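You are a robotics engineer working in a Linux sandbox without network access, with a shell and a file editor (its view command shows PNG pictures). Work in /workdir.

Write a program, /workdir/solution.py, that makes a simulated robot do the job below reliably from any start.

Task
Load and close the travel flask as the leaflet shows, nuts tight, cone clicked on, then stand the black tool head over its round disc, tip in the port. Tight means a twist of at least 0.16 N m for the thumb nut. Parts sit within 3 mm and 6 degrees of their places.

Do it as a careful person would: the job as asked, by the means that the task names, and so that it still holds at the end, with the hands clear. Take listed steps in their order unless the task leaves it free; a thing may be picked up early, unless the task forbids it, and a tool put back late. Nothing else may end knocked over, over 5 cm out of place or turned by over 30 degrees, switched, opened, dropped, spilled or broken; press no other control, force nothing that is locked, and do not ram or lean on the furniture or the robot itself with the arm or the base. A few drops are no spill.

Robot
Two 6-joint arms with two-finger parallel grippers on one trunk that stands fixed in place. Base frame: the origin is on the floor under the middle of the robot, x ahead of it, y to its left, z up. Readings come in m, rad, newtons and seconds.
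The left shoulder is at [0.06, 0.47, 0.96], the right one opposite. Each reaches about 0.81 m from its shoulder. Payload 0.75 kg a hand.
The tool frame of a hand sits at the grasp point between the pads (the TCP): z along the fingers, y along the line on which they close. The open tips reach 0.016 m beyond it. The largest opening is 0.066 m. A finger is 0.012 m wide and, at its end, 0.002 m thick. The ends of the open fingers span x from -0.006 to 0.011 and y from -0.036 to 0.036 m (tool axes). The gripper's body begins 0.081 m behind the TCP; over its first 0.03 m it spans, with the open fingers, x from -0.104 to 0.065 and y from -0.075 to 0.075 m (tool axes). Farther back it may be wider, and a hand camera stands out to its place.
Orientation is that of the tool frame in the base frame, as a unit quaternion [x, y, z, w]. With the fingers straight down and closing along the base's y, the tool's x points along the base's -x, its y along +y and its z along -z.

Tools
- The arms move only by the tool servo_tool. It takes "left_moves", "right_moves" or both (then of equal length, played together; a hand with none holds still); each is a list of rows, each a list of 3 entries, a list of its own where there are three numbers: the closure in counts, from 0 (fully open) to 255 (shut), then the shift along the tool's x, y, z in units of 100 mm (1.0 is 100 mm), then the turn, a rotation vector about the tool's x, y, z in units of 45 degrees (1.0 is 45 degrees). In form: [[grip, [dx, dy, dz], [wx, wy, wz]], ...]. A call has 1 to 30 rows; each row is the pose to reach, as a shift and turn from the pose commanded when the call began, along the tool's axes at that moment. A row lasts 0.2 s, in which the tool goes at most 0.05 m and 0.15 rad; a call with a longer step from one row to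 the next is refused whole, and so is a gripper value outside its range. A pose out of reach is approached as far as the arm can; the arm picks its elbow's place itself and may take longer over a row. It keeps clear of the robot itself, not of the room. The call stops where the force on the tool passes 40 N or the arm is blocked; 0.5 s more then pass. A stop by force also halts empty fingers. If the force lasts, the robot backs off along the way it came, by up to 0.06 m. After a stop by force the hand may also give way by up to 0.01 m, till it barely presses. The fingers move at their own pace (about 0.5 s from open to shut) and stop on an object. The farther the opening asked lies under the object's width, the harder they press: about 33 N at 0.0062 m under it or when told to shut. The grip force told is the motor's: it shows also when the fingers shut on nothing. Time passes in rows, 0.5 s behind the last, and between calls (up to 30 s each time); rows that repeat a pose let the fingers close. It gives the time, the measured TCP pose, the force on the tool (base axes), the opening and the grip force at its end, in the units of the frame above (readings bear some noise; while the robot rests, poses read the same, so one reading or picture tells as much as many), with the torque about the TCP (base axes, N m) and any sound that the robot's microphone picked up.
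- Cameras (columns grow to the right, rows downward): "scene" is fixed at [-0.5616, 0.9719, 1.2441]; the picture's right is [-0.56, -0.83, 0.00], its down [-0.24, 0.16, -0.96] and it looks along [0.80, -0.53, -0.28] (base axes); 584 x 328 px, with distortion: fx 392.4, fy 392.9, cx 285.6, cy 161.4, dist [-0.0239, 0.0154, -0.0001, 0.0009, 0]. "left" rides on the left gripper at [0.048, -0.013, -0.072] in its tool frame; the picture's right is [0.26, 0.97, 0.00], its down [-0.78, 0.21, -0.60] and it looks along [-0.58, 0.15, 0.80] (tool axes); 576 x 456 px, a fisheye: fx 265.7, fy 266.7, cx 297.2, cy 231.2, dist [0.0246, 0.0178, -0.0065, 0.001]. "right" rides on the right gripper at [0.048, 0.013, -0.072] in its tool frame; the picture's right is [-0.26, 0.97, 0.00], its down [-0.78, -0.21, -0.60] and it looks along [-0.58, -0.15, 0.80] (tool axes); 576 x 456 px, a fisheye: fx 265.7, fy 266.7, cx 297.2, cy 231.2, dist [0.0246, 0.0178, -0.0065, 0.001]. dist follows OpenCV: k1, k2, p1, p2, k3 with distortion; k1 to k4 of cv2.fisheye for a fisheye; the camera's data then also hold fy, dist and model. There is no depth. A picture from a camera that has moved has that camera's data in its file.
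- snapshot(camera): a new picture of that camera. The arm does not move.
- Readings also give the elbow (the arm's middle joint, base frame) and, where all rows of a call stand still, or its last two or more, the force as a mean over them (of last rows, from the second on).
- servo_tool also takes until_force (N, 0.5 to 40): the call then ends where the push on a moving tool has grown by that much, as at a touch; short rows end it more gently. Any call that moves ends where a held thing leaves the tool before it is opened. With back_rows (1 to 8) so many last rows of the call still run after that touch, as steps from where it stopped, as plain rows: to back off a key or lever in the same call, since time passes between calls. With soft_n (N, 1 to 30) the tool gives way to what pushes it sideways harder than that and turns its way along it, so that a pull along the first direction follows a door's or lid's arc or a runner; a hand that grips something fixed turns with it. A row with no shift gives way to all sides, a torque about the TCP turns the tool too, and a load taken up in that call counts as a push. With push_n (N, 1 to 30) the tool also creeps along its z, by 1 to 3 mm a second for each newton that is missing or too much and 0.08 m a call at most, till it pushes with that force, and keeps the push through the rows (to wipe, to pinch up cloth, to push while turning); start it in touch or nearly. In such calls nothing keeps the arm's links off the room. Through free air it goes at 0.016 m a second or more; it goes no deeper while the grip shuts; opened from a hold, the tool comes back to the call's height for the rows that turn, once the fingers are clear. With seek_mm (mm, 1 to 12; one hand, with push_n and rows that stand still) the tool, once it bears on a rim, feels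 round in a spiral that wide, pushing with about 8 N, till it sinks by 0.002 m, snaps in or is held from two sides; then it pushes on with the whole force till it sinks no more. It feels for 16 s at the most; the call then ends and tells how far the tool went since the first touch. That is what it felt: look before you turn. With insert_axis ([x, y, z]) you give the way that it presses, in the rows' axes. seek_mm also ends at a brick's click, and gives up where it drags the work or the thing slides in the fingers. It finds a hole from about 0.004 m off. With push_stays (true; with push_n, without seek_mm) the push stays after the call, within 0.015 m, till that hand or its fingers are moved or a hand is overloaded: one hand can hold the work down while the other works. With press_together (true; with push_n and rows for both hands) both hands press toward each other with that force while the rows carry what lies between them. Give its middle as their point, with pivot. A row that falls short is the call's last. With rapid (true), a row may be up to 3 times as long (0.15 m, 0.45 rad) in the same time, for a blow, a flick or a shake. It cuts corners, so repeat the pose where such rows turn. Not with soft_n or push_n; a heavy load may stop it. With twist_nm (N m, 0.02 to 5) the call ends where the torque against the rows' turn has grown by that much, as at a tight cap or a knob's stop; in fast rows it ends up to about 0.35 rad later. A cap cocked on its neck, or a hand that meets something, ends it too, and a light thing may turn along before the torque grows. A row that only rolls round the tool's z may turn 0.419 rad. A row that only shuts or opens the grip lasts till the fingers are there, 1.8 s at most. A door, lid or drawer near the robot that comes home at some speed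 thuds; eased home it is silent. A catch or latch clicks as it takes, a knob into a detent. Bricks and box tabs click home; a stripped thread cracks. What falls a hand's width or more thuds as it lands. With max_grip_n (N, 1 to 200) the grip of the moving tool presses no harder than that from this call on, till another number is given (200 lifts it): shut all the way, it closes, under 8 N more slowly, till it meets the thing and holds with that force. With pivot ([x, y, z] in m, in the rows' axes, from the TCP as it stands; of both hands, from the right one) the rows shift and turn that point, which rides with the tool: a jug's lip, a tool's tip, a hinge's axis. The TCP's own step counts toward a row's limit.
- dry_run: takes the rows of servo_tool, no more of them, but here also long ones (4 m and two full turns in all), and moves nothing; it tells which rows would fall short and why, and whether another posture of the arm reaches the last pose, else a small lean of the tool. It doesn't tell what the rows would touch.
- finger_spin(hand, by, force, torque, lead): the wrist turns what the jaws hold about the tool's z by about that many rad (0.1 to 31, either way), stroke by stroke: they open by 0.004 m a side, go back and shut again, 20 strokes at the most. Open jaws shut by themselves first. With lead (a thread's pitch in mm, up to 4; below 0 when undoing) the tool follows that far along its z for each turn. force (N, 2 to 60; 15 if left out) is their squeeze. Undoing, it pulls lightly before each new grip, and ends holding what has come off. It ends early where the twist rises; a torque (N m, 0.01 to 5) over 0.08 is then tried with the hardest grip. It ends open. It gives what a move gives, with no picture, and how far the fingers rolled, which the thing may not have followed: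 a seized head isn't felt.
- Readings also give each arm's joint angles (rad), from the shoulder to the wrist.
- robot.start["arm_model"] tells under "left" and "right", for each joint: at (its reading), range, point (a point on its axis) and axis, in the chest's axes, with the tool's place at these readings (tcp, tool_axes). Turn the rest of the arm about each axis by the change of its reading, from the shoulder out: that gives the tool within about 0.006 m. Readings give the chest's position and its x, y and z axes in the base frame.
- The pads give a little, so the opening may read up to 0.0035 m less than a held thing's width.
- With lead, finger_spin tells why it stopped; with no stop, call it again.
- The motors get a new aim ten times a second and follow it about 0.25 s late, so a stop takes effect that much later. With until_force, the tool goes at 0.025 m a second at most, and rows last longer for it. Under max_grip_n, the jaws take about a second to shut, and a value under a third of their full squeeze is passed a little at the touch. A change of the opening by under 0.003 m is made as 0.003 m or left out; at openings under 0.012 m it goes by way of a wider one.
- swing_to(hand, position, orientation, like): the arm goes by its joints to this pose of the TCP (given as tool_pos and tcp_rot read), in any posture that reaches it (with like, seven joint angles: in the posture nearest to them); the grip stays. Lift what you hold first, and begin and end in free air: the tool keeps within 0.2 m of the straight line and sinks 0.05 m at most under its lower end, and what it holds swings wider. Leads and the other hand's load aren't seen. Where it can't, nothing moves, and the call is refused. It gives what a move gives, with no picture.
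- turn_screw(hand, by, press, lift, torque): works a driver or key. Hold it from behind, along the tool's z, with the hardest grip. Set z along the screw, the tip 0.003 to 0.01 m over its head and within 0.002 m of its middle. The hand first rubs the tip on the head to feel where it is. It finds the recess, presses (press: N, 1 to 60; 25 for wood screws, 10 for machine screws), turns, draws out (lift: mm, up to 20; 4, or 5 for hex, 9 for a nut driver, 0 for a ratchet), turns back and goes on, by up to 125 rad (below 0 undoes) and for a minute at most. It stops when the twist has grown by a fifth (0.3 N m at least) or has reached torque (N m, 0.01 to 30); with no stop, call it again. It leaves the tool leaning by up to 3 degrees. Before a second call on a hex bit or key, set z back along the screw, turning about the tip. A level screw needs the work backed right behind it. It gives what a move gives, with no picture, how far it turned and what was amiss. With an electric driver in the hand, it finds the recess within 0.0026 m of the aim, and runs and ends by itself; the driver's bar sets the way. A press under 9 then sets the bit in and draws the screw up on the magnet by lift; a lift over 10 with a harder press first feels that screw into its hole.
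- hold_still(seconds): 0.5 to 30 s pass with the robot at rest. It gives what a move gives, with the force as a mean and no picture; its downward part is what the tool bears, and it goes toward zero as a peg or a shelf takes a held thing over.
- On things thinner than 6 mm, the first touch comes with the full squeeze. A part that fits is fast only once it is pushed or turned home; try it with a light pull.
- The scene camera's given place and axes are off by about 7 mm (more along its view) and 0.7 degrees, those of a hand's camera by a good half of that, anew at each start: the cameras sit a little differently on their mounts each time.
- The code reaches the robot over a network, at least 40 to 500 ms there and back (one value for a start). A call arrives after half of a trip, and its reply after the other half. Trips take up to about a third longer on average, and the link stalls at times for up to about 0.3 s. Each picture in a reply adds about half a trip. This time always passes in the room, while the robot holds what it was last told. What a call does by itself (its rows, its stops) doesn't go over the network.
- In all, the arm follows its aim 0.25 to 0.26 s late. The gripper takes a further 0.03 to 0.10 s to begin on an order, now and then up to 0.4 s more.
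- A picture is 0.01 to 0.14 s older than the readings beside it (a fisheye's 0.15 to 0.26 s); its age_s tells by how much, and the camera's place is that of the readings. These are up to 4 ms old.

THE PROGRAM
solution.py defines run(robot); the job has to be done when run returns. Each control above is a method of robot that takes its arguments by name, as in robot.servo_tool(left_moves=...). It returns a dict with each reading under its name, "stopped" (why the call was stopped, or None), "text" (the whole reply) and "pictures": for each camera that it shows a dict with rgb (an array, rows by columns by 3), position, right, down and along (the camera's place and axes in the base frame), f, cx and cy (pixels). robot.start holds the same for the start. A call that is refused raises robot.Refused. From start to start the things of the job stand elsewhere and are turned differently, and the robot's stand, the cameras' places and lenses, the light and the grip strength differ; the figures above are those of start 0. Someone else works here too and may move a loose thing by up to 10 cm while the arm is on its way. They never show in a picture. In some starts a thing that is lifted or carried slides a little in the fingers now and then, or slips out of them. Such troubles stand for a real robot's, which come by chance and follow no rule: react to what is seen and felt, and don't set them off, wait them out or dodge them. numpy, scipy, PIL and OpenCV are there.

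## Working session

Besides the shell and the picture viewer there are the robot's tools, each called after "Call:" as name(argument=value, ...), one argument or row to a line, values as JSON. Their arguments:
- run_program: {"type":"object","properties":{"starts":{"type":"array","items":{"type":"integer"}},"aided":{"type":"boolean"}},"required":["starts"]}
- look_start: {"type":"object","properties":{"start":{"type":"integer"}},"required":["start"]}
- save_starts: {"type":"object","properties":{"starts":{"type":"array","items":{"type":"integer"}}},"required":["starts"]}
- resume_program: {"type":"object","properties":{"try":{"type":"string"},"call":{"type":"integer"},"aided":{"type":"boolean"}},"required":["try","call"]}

Start 0 reads:
clock: 0.0
left_tool_pos: [0.2752, 0.0896, 1.0527]
left_tcp_rot: [0.002, 1.0, 0.009, -0.005]
left_wrist_force: [-0.9, -0.8, 0.5]
left_ft_torque: [0.02, -0.02, -0.02]
left_width: 0.0659
left_gripper_force: 0.1
left_joint angles: [1.056, 0.286, 0.0, 1.211, 0.0, 1.663, 1.052]
left_elbow: [0.13, 0.346, 1.2311]
right_tool_pos: [0.3065, -0.7379, 1.0892]
right_tcp_rot: [0.001, 1.0, 0.01, -0.01]
right_wrist_force: [0.8, 0.0, 0.7]
right_ft_torque: [-0.01, 0.01, 0.02]
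right_width: 0.0659
right_gripper_force: 0.0
right_joint angles: [-0.827, 0.038, 0.0, 1.428, -0.002, 1.703, -0.826]
right_elbow: [0.108, -0.522, 1.2571]
chest position: [-0.0, 0.0001, 0.9601]
chest axes: [[1.0, 0.0, 0.0], [0.0, 1.0, 0.0], [0.0, 0.0, 1.0]]
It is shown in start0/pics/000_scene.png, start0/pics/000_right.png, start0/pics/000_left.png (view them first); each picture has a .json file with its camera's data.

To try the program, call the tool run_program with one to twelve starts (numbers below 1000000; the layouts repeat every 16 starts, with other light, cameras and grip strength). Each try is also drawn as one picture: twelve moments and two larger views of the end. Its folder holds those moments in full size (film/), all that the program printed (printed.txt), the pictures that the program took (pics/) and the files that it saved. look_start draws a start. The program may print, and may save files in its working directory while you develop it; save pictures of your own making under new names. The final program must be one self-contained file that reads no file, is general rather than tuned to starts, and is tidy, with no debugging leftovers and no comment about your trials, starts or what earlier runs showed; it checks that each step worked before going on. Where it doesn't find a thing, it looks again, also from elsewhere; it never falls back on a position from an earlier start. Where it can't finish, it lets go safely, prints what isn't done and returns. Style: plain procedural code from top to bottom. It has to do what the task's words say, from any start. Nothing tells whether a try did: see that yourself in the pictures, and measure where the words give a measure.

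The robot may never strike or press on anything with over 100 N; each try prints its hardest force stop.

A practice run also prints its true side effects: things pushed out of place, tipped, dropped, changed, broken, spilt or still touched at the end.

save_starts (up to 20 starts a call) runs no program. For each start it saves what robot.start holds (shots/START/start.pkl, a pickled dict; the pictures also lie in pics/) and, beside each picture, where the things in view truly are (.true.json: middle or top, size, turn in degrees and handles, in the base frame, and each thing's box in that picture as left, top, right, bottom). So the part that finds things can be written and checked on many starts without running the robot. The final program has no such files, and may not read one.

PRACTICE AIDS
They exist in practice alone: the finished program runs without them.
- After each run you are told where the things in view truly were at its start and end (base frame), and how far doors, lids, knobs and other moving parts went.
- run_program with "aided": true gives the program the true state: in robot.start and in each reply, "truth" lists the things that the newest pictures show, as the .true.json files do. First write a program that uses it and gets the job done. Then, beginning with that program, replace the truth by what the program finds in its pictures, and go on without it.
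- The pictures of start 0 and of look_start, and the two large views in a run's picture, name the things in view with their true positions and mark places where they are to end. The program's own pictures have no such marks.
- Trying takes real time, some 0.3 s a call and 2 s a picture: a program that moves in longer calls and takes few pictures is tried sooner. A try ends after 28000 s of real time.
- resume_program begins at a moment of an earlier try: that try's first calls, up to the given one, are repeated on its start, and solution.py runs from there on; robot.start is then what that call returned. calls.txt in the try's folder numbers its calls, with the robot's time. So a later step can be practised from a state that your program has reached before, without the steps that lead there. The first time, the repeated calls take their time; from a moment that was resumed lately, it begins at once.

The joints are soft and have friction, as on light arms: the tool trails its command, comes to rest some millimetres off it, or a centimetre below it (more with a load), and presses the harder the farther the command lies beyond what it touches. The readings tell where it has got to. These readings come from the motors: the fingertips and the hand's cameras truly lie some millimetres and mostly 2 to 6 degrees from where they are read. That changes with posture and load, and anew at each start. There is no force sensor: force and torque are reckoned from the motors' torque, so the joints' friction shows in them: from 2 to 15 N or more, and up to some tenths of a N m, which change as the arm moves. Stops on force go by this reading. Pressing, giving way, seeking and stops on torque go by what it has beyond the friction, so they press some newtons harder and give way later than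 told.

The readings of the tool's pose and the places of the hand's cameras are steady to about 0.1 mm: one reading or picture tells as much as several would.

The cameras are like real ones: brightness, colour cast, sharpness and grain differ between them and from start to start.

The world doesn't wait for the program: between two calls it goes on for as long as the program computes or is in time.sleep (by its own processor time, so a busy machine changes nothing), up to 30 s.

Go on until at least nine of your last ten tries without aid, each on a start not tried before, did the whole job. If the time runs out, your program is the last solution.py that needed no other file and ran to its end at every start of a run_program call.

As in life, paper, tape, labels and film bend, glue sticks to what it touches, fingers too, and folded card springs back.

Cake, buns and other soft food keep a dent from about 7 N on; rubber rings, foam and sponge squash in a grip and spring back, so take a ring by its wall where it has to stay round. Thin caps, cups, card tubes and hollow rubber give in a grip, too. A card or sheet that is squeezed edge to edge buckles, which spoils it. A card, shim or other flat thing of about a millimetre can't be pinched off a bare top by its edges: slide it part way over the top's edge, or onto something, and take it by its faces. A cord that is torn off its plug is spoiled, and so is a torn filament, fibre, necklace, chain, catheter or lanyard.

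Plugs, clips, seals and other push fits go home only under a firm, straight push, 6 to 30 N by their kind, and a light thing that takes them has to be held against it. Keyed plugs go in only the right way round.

```bash
cd /workdir; ls -laR . | head -50; for f in start0/pics/*.json; do echo $f; cat $f; echo; done; nproc; free -g; python3 -c "import cv2, scipy, numpy, sys; print(cv2.__version__, scipy.__version__, numpy.__version__, sys.version)"; pip list 2>/dev/null
```

```text
.:
total 16
drwxr-xr-x  4 agent agent 4096 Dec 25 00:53 .
drwxr-xr-x 22 root  root  4096 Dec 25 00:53 ..
drwxr-xr-x  2 agent agent 4096 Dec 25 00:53 pics
drwxr-xr-x  3 agent agent 4096 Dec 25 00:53 start0

./pics:
total 8
drwxr-xr-x 2 agent agent 4096 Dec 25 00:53 .
drwxr-xr-x 4 agent agent 4096 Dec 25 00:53 ..

./start0:
total 12
drwxr-xr-x 3 agent agent 4096 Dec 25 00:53 .
drwxr-xr-x 4 agent agent 4096 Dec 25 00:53 ..
drwxr-xr-x 2 agent agent 4096 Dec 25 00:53 pics

./start0/pics:
total 1112
drwxr-xr-x 2 agent agent   4096 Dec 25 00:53 .
drwxr-xr-x 3 agent agent   4096 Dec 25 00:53 ..
-rw-r--r-- 1 agent agent    273 Jan  1  1970 000_left.json
-rw-r--r-- 1 agent agent 404597 Jan  1  1970 000_left.png
-rw-r--r-- 1 agent agent    274 Jan  1  1970 000_right.json
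-rw-r--r-- 1 agent agent 397736 Jan  1  1970 000_right.png
-rw-r--r-- 1 agent agent    276 Jan  1  1970 000_scene.json
-rw-r--r-- 1 agent agent 307681 Jan  1  1970 000_scene.png
start0/pics/000_left.json
{"position": [0.2271, 0.0765, 1.1245], "right": [-0.2534, 0.9672, 0.0195], "down": [0.7835, 0.1934, 0.5907], "along": [0.5675, 0.1649, -0.8067], "f": 265.7, "cx": 297.2, "cy": 231.2, "fy": 266.7, "dist": [0.0246, 0.0178, -0.0065, 0.001], "model": "fisheye", "age_s": 0.175}
start0/pics/000_right.json
{"position": [0.2596, -0.7261, 1.1634], "right": [0.2573, 0.9662, 0.0123], "down": [0.7874, -0.2169, 0.577], "along": [0.5602, -0.1389, -0.8167], "f": 265.7, "cx": 297.2, "cy": 231.2, "fy": 266.7, "dist": [0.0246, 0.0178, -0.0065, 0.001], "model": "fisheye", "age_s": 0.195}
start0/pics/000_scene.json
{"position": [-0.5616, 0.9719, 1.2441], "right": [-0.5577, -0.8301, 0.0], "down": [-0.2352, 0.158, -0.959], "along": [0.796, -0.5348, -0.2833], "f": 392.4, "cx": 285.6, "cy": 161.4, "fy": 392.9, "dist": [-0.0239, 0.0154, -0.0001, 0.0009, 0], "model": "radial", "age_s": 0.068}
2
               total        used        free      shared  buff/cache   available
Mem:               3           0           3           0           0           3
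Swap:              0           0           0
4.12.0 1.16.1 2.3.5 3.13.15 (main, Aug  5 2026, 12:25:43) [GCC 15.3.0]
```

View /workdir/start0/pics/000_scene.png

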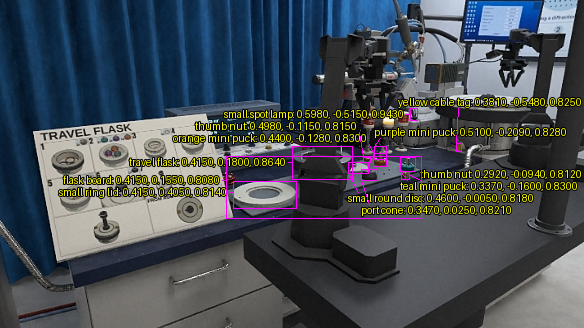

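View /workdir/start0/pics/000_right.png

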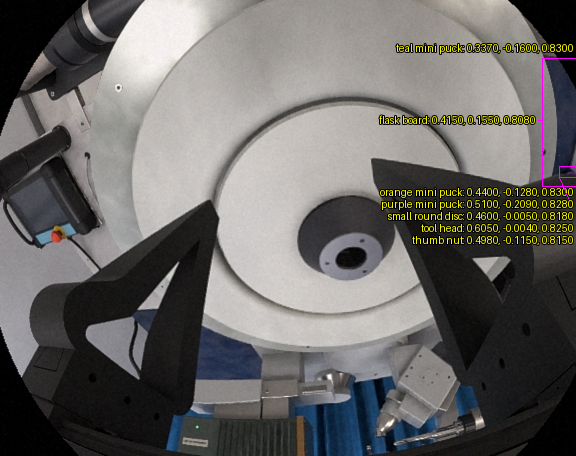

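View /workdir/start0/pics/000_left.png

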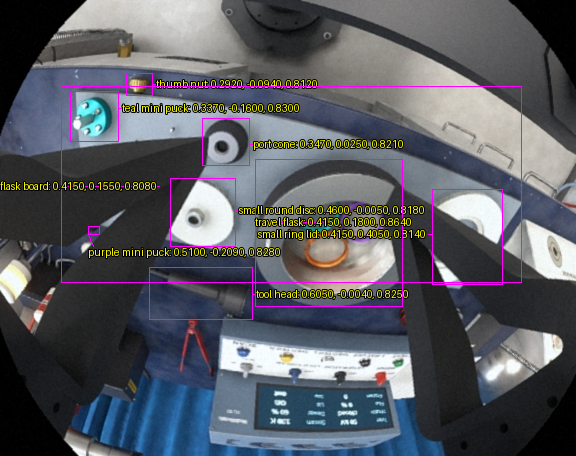

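Call:
save_starts(
  starts=[0,1,2,3,4,5,6,7,8,9,10,11,12,13,14,15],
)

```text
shots/0: start.pkl, pics/000_scene.true.json, pics/000_right.true.json, pics/000_left.true.json
shots/1: start.pkl, pics/000_scene.true.json, pics/000_right.true.json, pics/000_left.true.json
shots/2: start.pkl, pics/000_scene.true.json, pics/000_right.true.json, pics/000_left.true.json
shots/3: start.pkl, pics/000_scene.true.json, pics/000_right.true.json, pics/000_left.true.json
shots/4: start.pkl, pics/000_scene.true.json, pics/000_right.true.json, pics/000_left.true.json
shots/5: start.pkl, pics/000_scene.true.json, pics/000_right.true.json, pics/000_left.true.json
shots/6: start.pkl, pics/000_scene.true.json, pics/000_right.true.json, pics/000_left.true.json
shots/7: start.pkl, pics/000_scene.true.json, pics/000_right.true.json, pics/000_left.true.json
shots/8: start.pkl, pics/000_scene.true.json, pics/000_right.true.json, pics/000_left.true.json
shots/9: start.pkl, pics/000_scene.true.json, pics/000_right.true.json, pics/000_left.true.json
shots/10: start.pkl, pics/000_scene.true.json, pics/000_right.true.json, pics/000_left.true.json
shots/11: start.pkl, pics/000_scene.true.json, pics/000_right.true.json, pics/000_left.true.json
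shots/12: start.pkl, pics/000_scene.true.json, pics/000_right.true.json, pics/000_left.true.json
shots/13: start.pkl, pics/000_scene.true.json, pics/000_right.true.json, pics/000_left.true.json
shots/14: start.pkl, pics/000_scene.true.json, pics/000_right.true.json, pics/000_left.true.json
shots/15: start.pkl, pics/000_scene.true.json, pics/000_right.true.json, pics/000_left.true.json
```

```bash
cd /workdir; ls shots/0 shots/0/pics; cat shots/0/pics/000_left.true.json; echo; cat shots/0/pics/000_scene.true.json; python3 -c "
import pickle
d=pickle.load(open('shots/0/start.pkl','rb'))
for k,v in d.items():
    if k=='pictures':
        for c,p in v.items():
            print(c,{a:(b if a!='rgb' else b.shape) for a,b in p.items()})
    else: print(k,':',v)
"
```

```text
shots/0:
pics
start.pkl

shots/0/pics:
000_left.json
000_left.png
000_left.true.json
000_right.json
000_right.png
000_right.true.json
000_scene.json
000_scene.png
000_scene.true.json
{"time_s": 0.0, "things": [{"name": "orange mini puck", "centre": [0.44, -0.128, 0.83], "size": [0.05, 0.05, 0.044], "yaw": -180.0, "tilt": 0, "foot_top_z": [0.808, 0.852]}, {"name": "purple mini puck", "centre": [0.51, -0.209, 0.828], "size": [0.05, 0.05, 0.044], "yaw": 44.0, "tilt": 18, "foot_top_z": [0.796, 0.86], "box": [88, 226, 99, 234]}, {"name": "teal mini puck", "centre": [0.337, -0.16, 0.83], "size": [0.05, 0.05, 0.044], "yaw": -90.0, "tilt": 0, "foot_top_z": [0.808, 0.852], "box": [70, 91, 118, 141]}, {"name": "small ring lid", "centre": [0.415, 0.405, 0.814], "size": [0.189, 0.188, 0.012], "yaw": -90.0, "tilt": 0, "foot_top_z": [0.808, 0.82], "box": [432, 189, 502, 284]}, {"name": "small round disc", "centre": [0.46, -0.005, 0.818], "size": [0.11, 0.11, 0.02], "yaw": -90.0, "tilt": 0, "foot_top_z": [0.808, 0.828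], "box": [170, 178, 235, 246]}, {"name": "tool head", "centre": [0.605, -0.004, 0.825], "size": [0.066, 0.057, 0.185], "yaw": 147.0, "tilt": 83, "foot_top_z": [0.776, 0.873], "box": [149, 267, 252, 319]}, {"name": "thumb nut", "centre": [0.292, -0.094, 0.812], "size": [0.024, 0.024, 0.015], "yaw": 88.0, "tilt": 90, "foot_top_z": [0.795, 0.828], "box": [126, 73, 152, 95]}, {"name": "thumb nut", "centre": [0.498, -0.115, 0.815], "size": [0.024, 0.024, 0.015], "yaw": -50.0, "tilt": 0, "foot_top_z": [0.808, 0.823]}, {"name": "port cone", "centre": [0.347, 0.025, 0.821], "size": [0.054, 0.054, 0.027], "yaw": -90.0, "tilt": 0, "foot_top_z": [0.808, 0.835], "box": [202, 118, 249, 165]}, {"name": "travel flask", "centre": [0.415, 0.18, 0.864], "size": [0.196, 0.196, 0.112], "yaw": -90.0, "tilt": 0, "foot_top_z": [0.808, 0.92], "box": [255, 159, 402, 306]}, {"name": "flask board", "centre": [0.415, 0.155, 0.808], "size": [0.71, 0.22, 0.016], "yaw": -90.0, "tilt": 0, "foot_top_z": [0.8, 0.816], "box": [61, 86, 521, 282]}, {"name": "yellow cable tag", "centre": [0.381, -0.548, 0.825], "moves": "turns", "axis": [-0.64, -0.77, 0.0], "pivot": [0.38, -0.55, 0.84], "now": 0.0, "shut_open": [-70.0, 70.0]}, {"name": "small spot lamp", "centre": [0.598, -0.515, 0.943], "size": [0.062, 0.043, 0.048], "yaw": -90.0, "tilt": 0, "foot_top_z": [0.918, 0.967]}]}
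{"time_s": 0.0, "things": [{"name": "orange mini puck", "centre": [0.44, -0.128, 0.83], "size": [0.05, 0.05, 0.044], "yaw": -180.0, "tilt": 0, "foot_top_z": [0.808, 0.852], "box": [373, 153, 386, 166]}, {"name": "purple mini puck", "centre": [0.51, -0.209, 0.828], "size": [0.05, 0.05, 0.044], "yaw": 44.0, "tilt": 18, "foot_top_z": [0.796, 0.86], "box": [374, 146, 386, 159]}, {"name": "teal mini puck", "centre": [0.337, -0.16, 0.83], "size": [0.05, 0.05, 0.044], "yaw": -90.0, "tilt": 0, "foot_top_z": [0.808, 0.852], "box": [400, 157, 415, 171]}, {"name": "small ring lid", "centre": [0.415, 0.405, 0.814], "size": [0.189, 0.188, 0.012], "yaw": -90.0, "tilt": 0, "foot_top_z": [0.808, 0.82], "box": [233, 181, 296, 208]}, {"name": "small round disc", "centre": [0.46, -0.005, 0.818], "size": [0.11, 0.11, 0.02], "yaw": -90.0, "tilt": 0, "foot_top_z": [0.808, 0.828], "box": [348, 162, 368, 173]}, {"name": "tool head", "centre": [0.605, -0.004, 0.825], "size": [0.066, 0.057, 0.185], "yaw": 147.0, "tilt": 83, "foot_top_z": [0.776, 0.873]}, {"name": "thumb nut", "centre": [0.292, -0.094, 0.812], "size": [0.024, 0.024, 0.015], "yaw": 88.0, "tilt": 90, "foot_top_z": [0.795, 0.828], "box": [401, 171, 409, 179]}, {"name": "thumb nut", "centre": [0.498, -0.115, 0.815], "size": [0.024, 0.024, 0.015], "yaw": -50.0, "tilt": 0, "foot_top_z": [0.808, 0.823], "box": [363, 157, 370, 162]}, {"name": "port cone", "centre": [0.347, 0.025, 0.821], "size": [0.054, 0.054, 0.027], "yaw": -90.0, "tilt": 0, "foot_top_z": [0.808, 0.835], "box": [361, 169, 377, 180]}, {"name": "travel flask", "centre": [0.415, 0.18, 0.864], "size": [0.196, 0.196, 0.112], "yaw": -90.0, "tilt": 0, "foot_top_z": [0.808, 0.92], "box": [292, 146, 352, 179]}, {"name": "flask board", "centre": [0.415, 0.155, 0.808], "size": [0.71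, 0.22, 0.016], "yaw": -90.0, "tilt": 0, "foot_top_z": [0.8, 0.816], "box": [226, 156, 421, 218]}, {"name": "yellow cable tag", "centre": [0.381, -0.548, 0.825], "moves": "turns", "axis": [-0.64, -0.77, 0.0], "pivot": [0.38, -0.55, 0.84], "now": 0.0, "shut_open": [-70.0, 70.0], "box": [456, 143, 461, 151]}, {"name": "small spot lamp", "centre": [0.598, -0.515, 0.943], "size": [0.062, 0.043, 0.048], "yaw": -90.0, "tilt": 0, "foot_top_z": [0.918, 0.967], "box": [410, 108, 417, 120]}]}stopped : None
text : clock: 0.0
left_tool_pos: [0.2752, 0.0896, 1.0527]
left_tcp_rot: [0.002, 1.0, 0.009, -0.005]
left_wrist_force: [-0.9, -0.8, 0.5]
left_ft_torque: [0.02, -0.02, -0.02]
left_width: 0.0659
left_gripper_force: 0.1
left_joint angles: [1.056, 0.286, 0.0, 1.211, 0.0, 1.663, 1.052]
left_elbow: [0.13, 0.346, 1.2311]
right_tool_pos: [0.3065, -0.7379, 1.0892]
right_tcp_rot: [0.001, 1.0, 0.01, -0.01]
right_wrist_force: [0.8, 0.0, 0.7]
right_ft_torque: [-0.01, 0.01, 0.02]
right_width: 0.0659
right_gripper_force: 0.0
right_joint angles: [-0.827, 0.038, 0.0, 1.428, -0.002, 1.703, -0.826]
right_elbow: [0.108, -0.522, 1.2571]
chest position: [-0.0, 0.0001, 0.9601]
chest axes: [[1.0, 0.0, 0.0], [0.0, 1.0, 0.0], [0.0, 0.0, 1.0]]
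clock : 0.0
left_tool_pos : [0.2752, 0.0896, 1.0527]
left_tcp_rot : [0.002, 1.0, 0.009, -0.005]
left_wrist_force : [-0.9, -0.8, 0.5]
left_ft_torque : [0.02, -0.02, -0.02]
left_width : 0.0659
left_gripper_force : 0.1
left_joint angles : [1.056, 0.286, 0.0, 1.211, 0.0, 1.663, 1.052]
left_elbow : [0.13, 0.346, 1.2311]
right_tool_pos : [0.3065, -0.7379, 1.0892]
right_tcp_rot : [0.001, 1.0, 0.01, -0.01]
right_wrist_force : [0.8, 0.0, 0.7]
right_ft_torque : [-0.01, 0.01, 0.02]
right_width : 0.0659
right_gripper_force : 0.0
right_joint angles : [-0.827, 0.038, 0.0, 1.428, -0.002, 1.703, -0.826]
right_elbow : [0.108, -0.522, 1.2571]
chest position : [-0.0, 0.0001, 0.9601]
chest axes : [[1.0, 0.0, 0.0], [0.0, 1.0, 0.0], [0.0, 0.0, 1.0]]
scene {'position': array([-0.5616,  0.9719,  1.2441]), 'right': array([-0.5577, -0.8301,  0.    ]), 'down': array([-0.2352,  0.158 , -0.959 ]), 'along': array([ 0.796 , -0.5348, -0.2833]), 'f': 392.4, 'cx': 285.6, 'cy': 161.4, 'fy': 392.9, 'dist': array([-0.0239,  0.0154, -0.0001,  0.0009,  0.    ]), 'model': 'radial', 'age_s': 0.068, 'rgb': (328, 584, 3)}
right {'position': array([ 0.2596, -0.7261,  1.1634]), 'right': array([0.2573, 0.9662, 0.0123]), 'down': array([ 0.7874, -0.2169,  0.577 ]), 'along': array([ 0.5602, -0.1389, -0.8167]), 'f': 265.7, 'cx': 297.2, 'cy': 231.2, 'fy': 266.7, 'dist': array([ 0.0246,  0.0178, -0.0065,  0.001 ]), 'model': 'fisheye', 'age_s': 0.195, 'rgb': (456, 576, 3)}
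left {'position': array([0.2271, 0.0765, 1.1245]), 'right': array([-0.2534,  0.9672,  0.0195]), 'down': array([0.7835, 0.1934, 0.5907]), 'along': array([ 0.5675,  0.1649, -0.8067]), 'f': 265.7, 'cx': 297.2, 'cy': 231.2, 'fy': 266.7, 'dist': array([ 0.0246,  0.0178, -0.0065,  0.001 ]), 'model': 'fisheye', 'age_s': 0.175, 'rgb': (456, 576, 3)}
arm_model : {'left': {'at': [1.05575, 0.28711, 0.0, 1.21178, 0.0007, 1.66382, 1.05191], 'range': [[-3.05433, 3.05433], [-1.81514, 1.22173], [0.0, 0.0], [0.03491, 3.10669], [-3.05433, 3.05433], [-1.8326, 2.19911], [-3.05433, 3.05433]], 'point': [[0.06, 0.47, -0.048], [0.06, 0.47, 0.0], [0.06, 0.47, 0.0], [0.13, 0.3464, 0.2709], [0.2282, 0.1728, 0.2852], [0.2774, 0.086, 0.2924], [0.2762, 0.0879, 0.1877]], 'axis': [[0.0, 0.0, -1.0], [0.8703, 0.4926, 0.0], [0.0, 0.0, 0.0], [0.8703, 0.4926, 0.0], [-0.4913, 0.868, -0.0718], [0.8703, 0.4926, -0.0007], [0.0111, -0.0181, 0.9998]], 'slides': [False, False, False, False, False, False, False], 'tcp': [0.2752, 0.0896, 0.0927], 'tool_axes': [[-0.9999, 0.003, 0.0103], [0.0032, 0.9998, 0.0181], [-0.0103, 0.0181, -0.9998]]}, 'right': {'at': [-0.82694, 0.03857, 0.0, 1.42698, -0.00122, 1.70327, -0.82589], 'range': [[-3.05433, 3.05433], [-1.81514, 1.22173], [0.0, 0.0], [0.03491, 3.10669], [-3.05433, 3.05433], [-1.8326, 2.19911], [-3.05433, 3.05433]], 'point': [[0.06, -0.47, -0.0481], [0.06, -0.47, 0.0], [0.06, -0.47, 0.0], [0.1081, -0.5223, 0.2975], [0.2428, -0.6687, 0.3185], [0.3102, -0.7418, 0.329], [0.3082, -0.7398, 0.2243]], 'axis': [[0.0, 0.0, 1.0], [0.7358, 0.6772, 0.0], [0.0, 0.0, 0.0], [0.7358, 0.6772, 0.0], [0.6734, -0.7317, 0.1051], [0.7359, 0.6771, -0.0012], [-0.0193, 0.0192, -0.9996]], 'slides': [False, False, False, False, False, False, False], 'tcp': [0.3064, -0.738, 0.1293], 'tool_axes':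 [[-0.9998, 0.0018, 0.0185], [0.0021, 0.9998, 0.0191], [-0.0185, 0.0192, -0.9996]]}}
```

```bash
cd /workdir; mkdir -p v; python3 -c "
import cv2
im=cv2.imread('shots/0/pics/000_scene.png')
cv2.imwrite('v/a.png',cv2.resize(im,None,fx=3,fy=3,interpolation=cv2.INTER_CUBIC))
cv2.imwrite('v/b.png',cv2.resize(im[110:270,20:240],None,fx=7,fy=7,interpolation=cv2.INTER_CUBIC))
im=cv2.imread('shots/0/pics/000_left.png')
cv2.imwrite('v/c.png',cv2.resize(im,None,fx=2.5,fy=2.5,interpolation=cv2.INTER_CUBIC))
"
```

```text
(no output)
```

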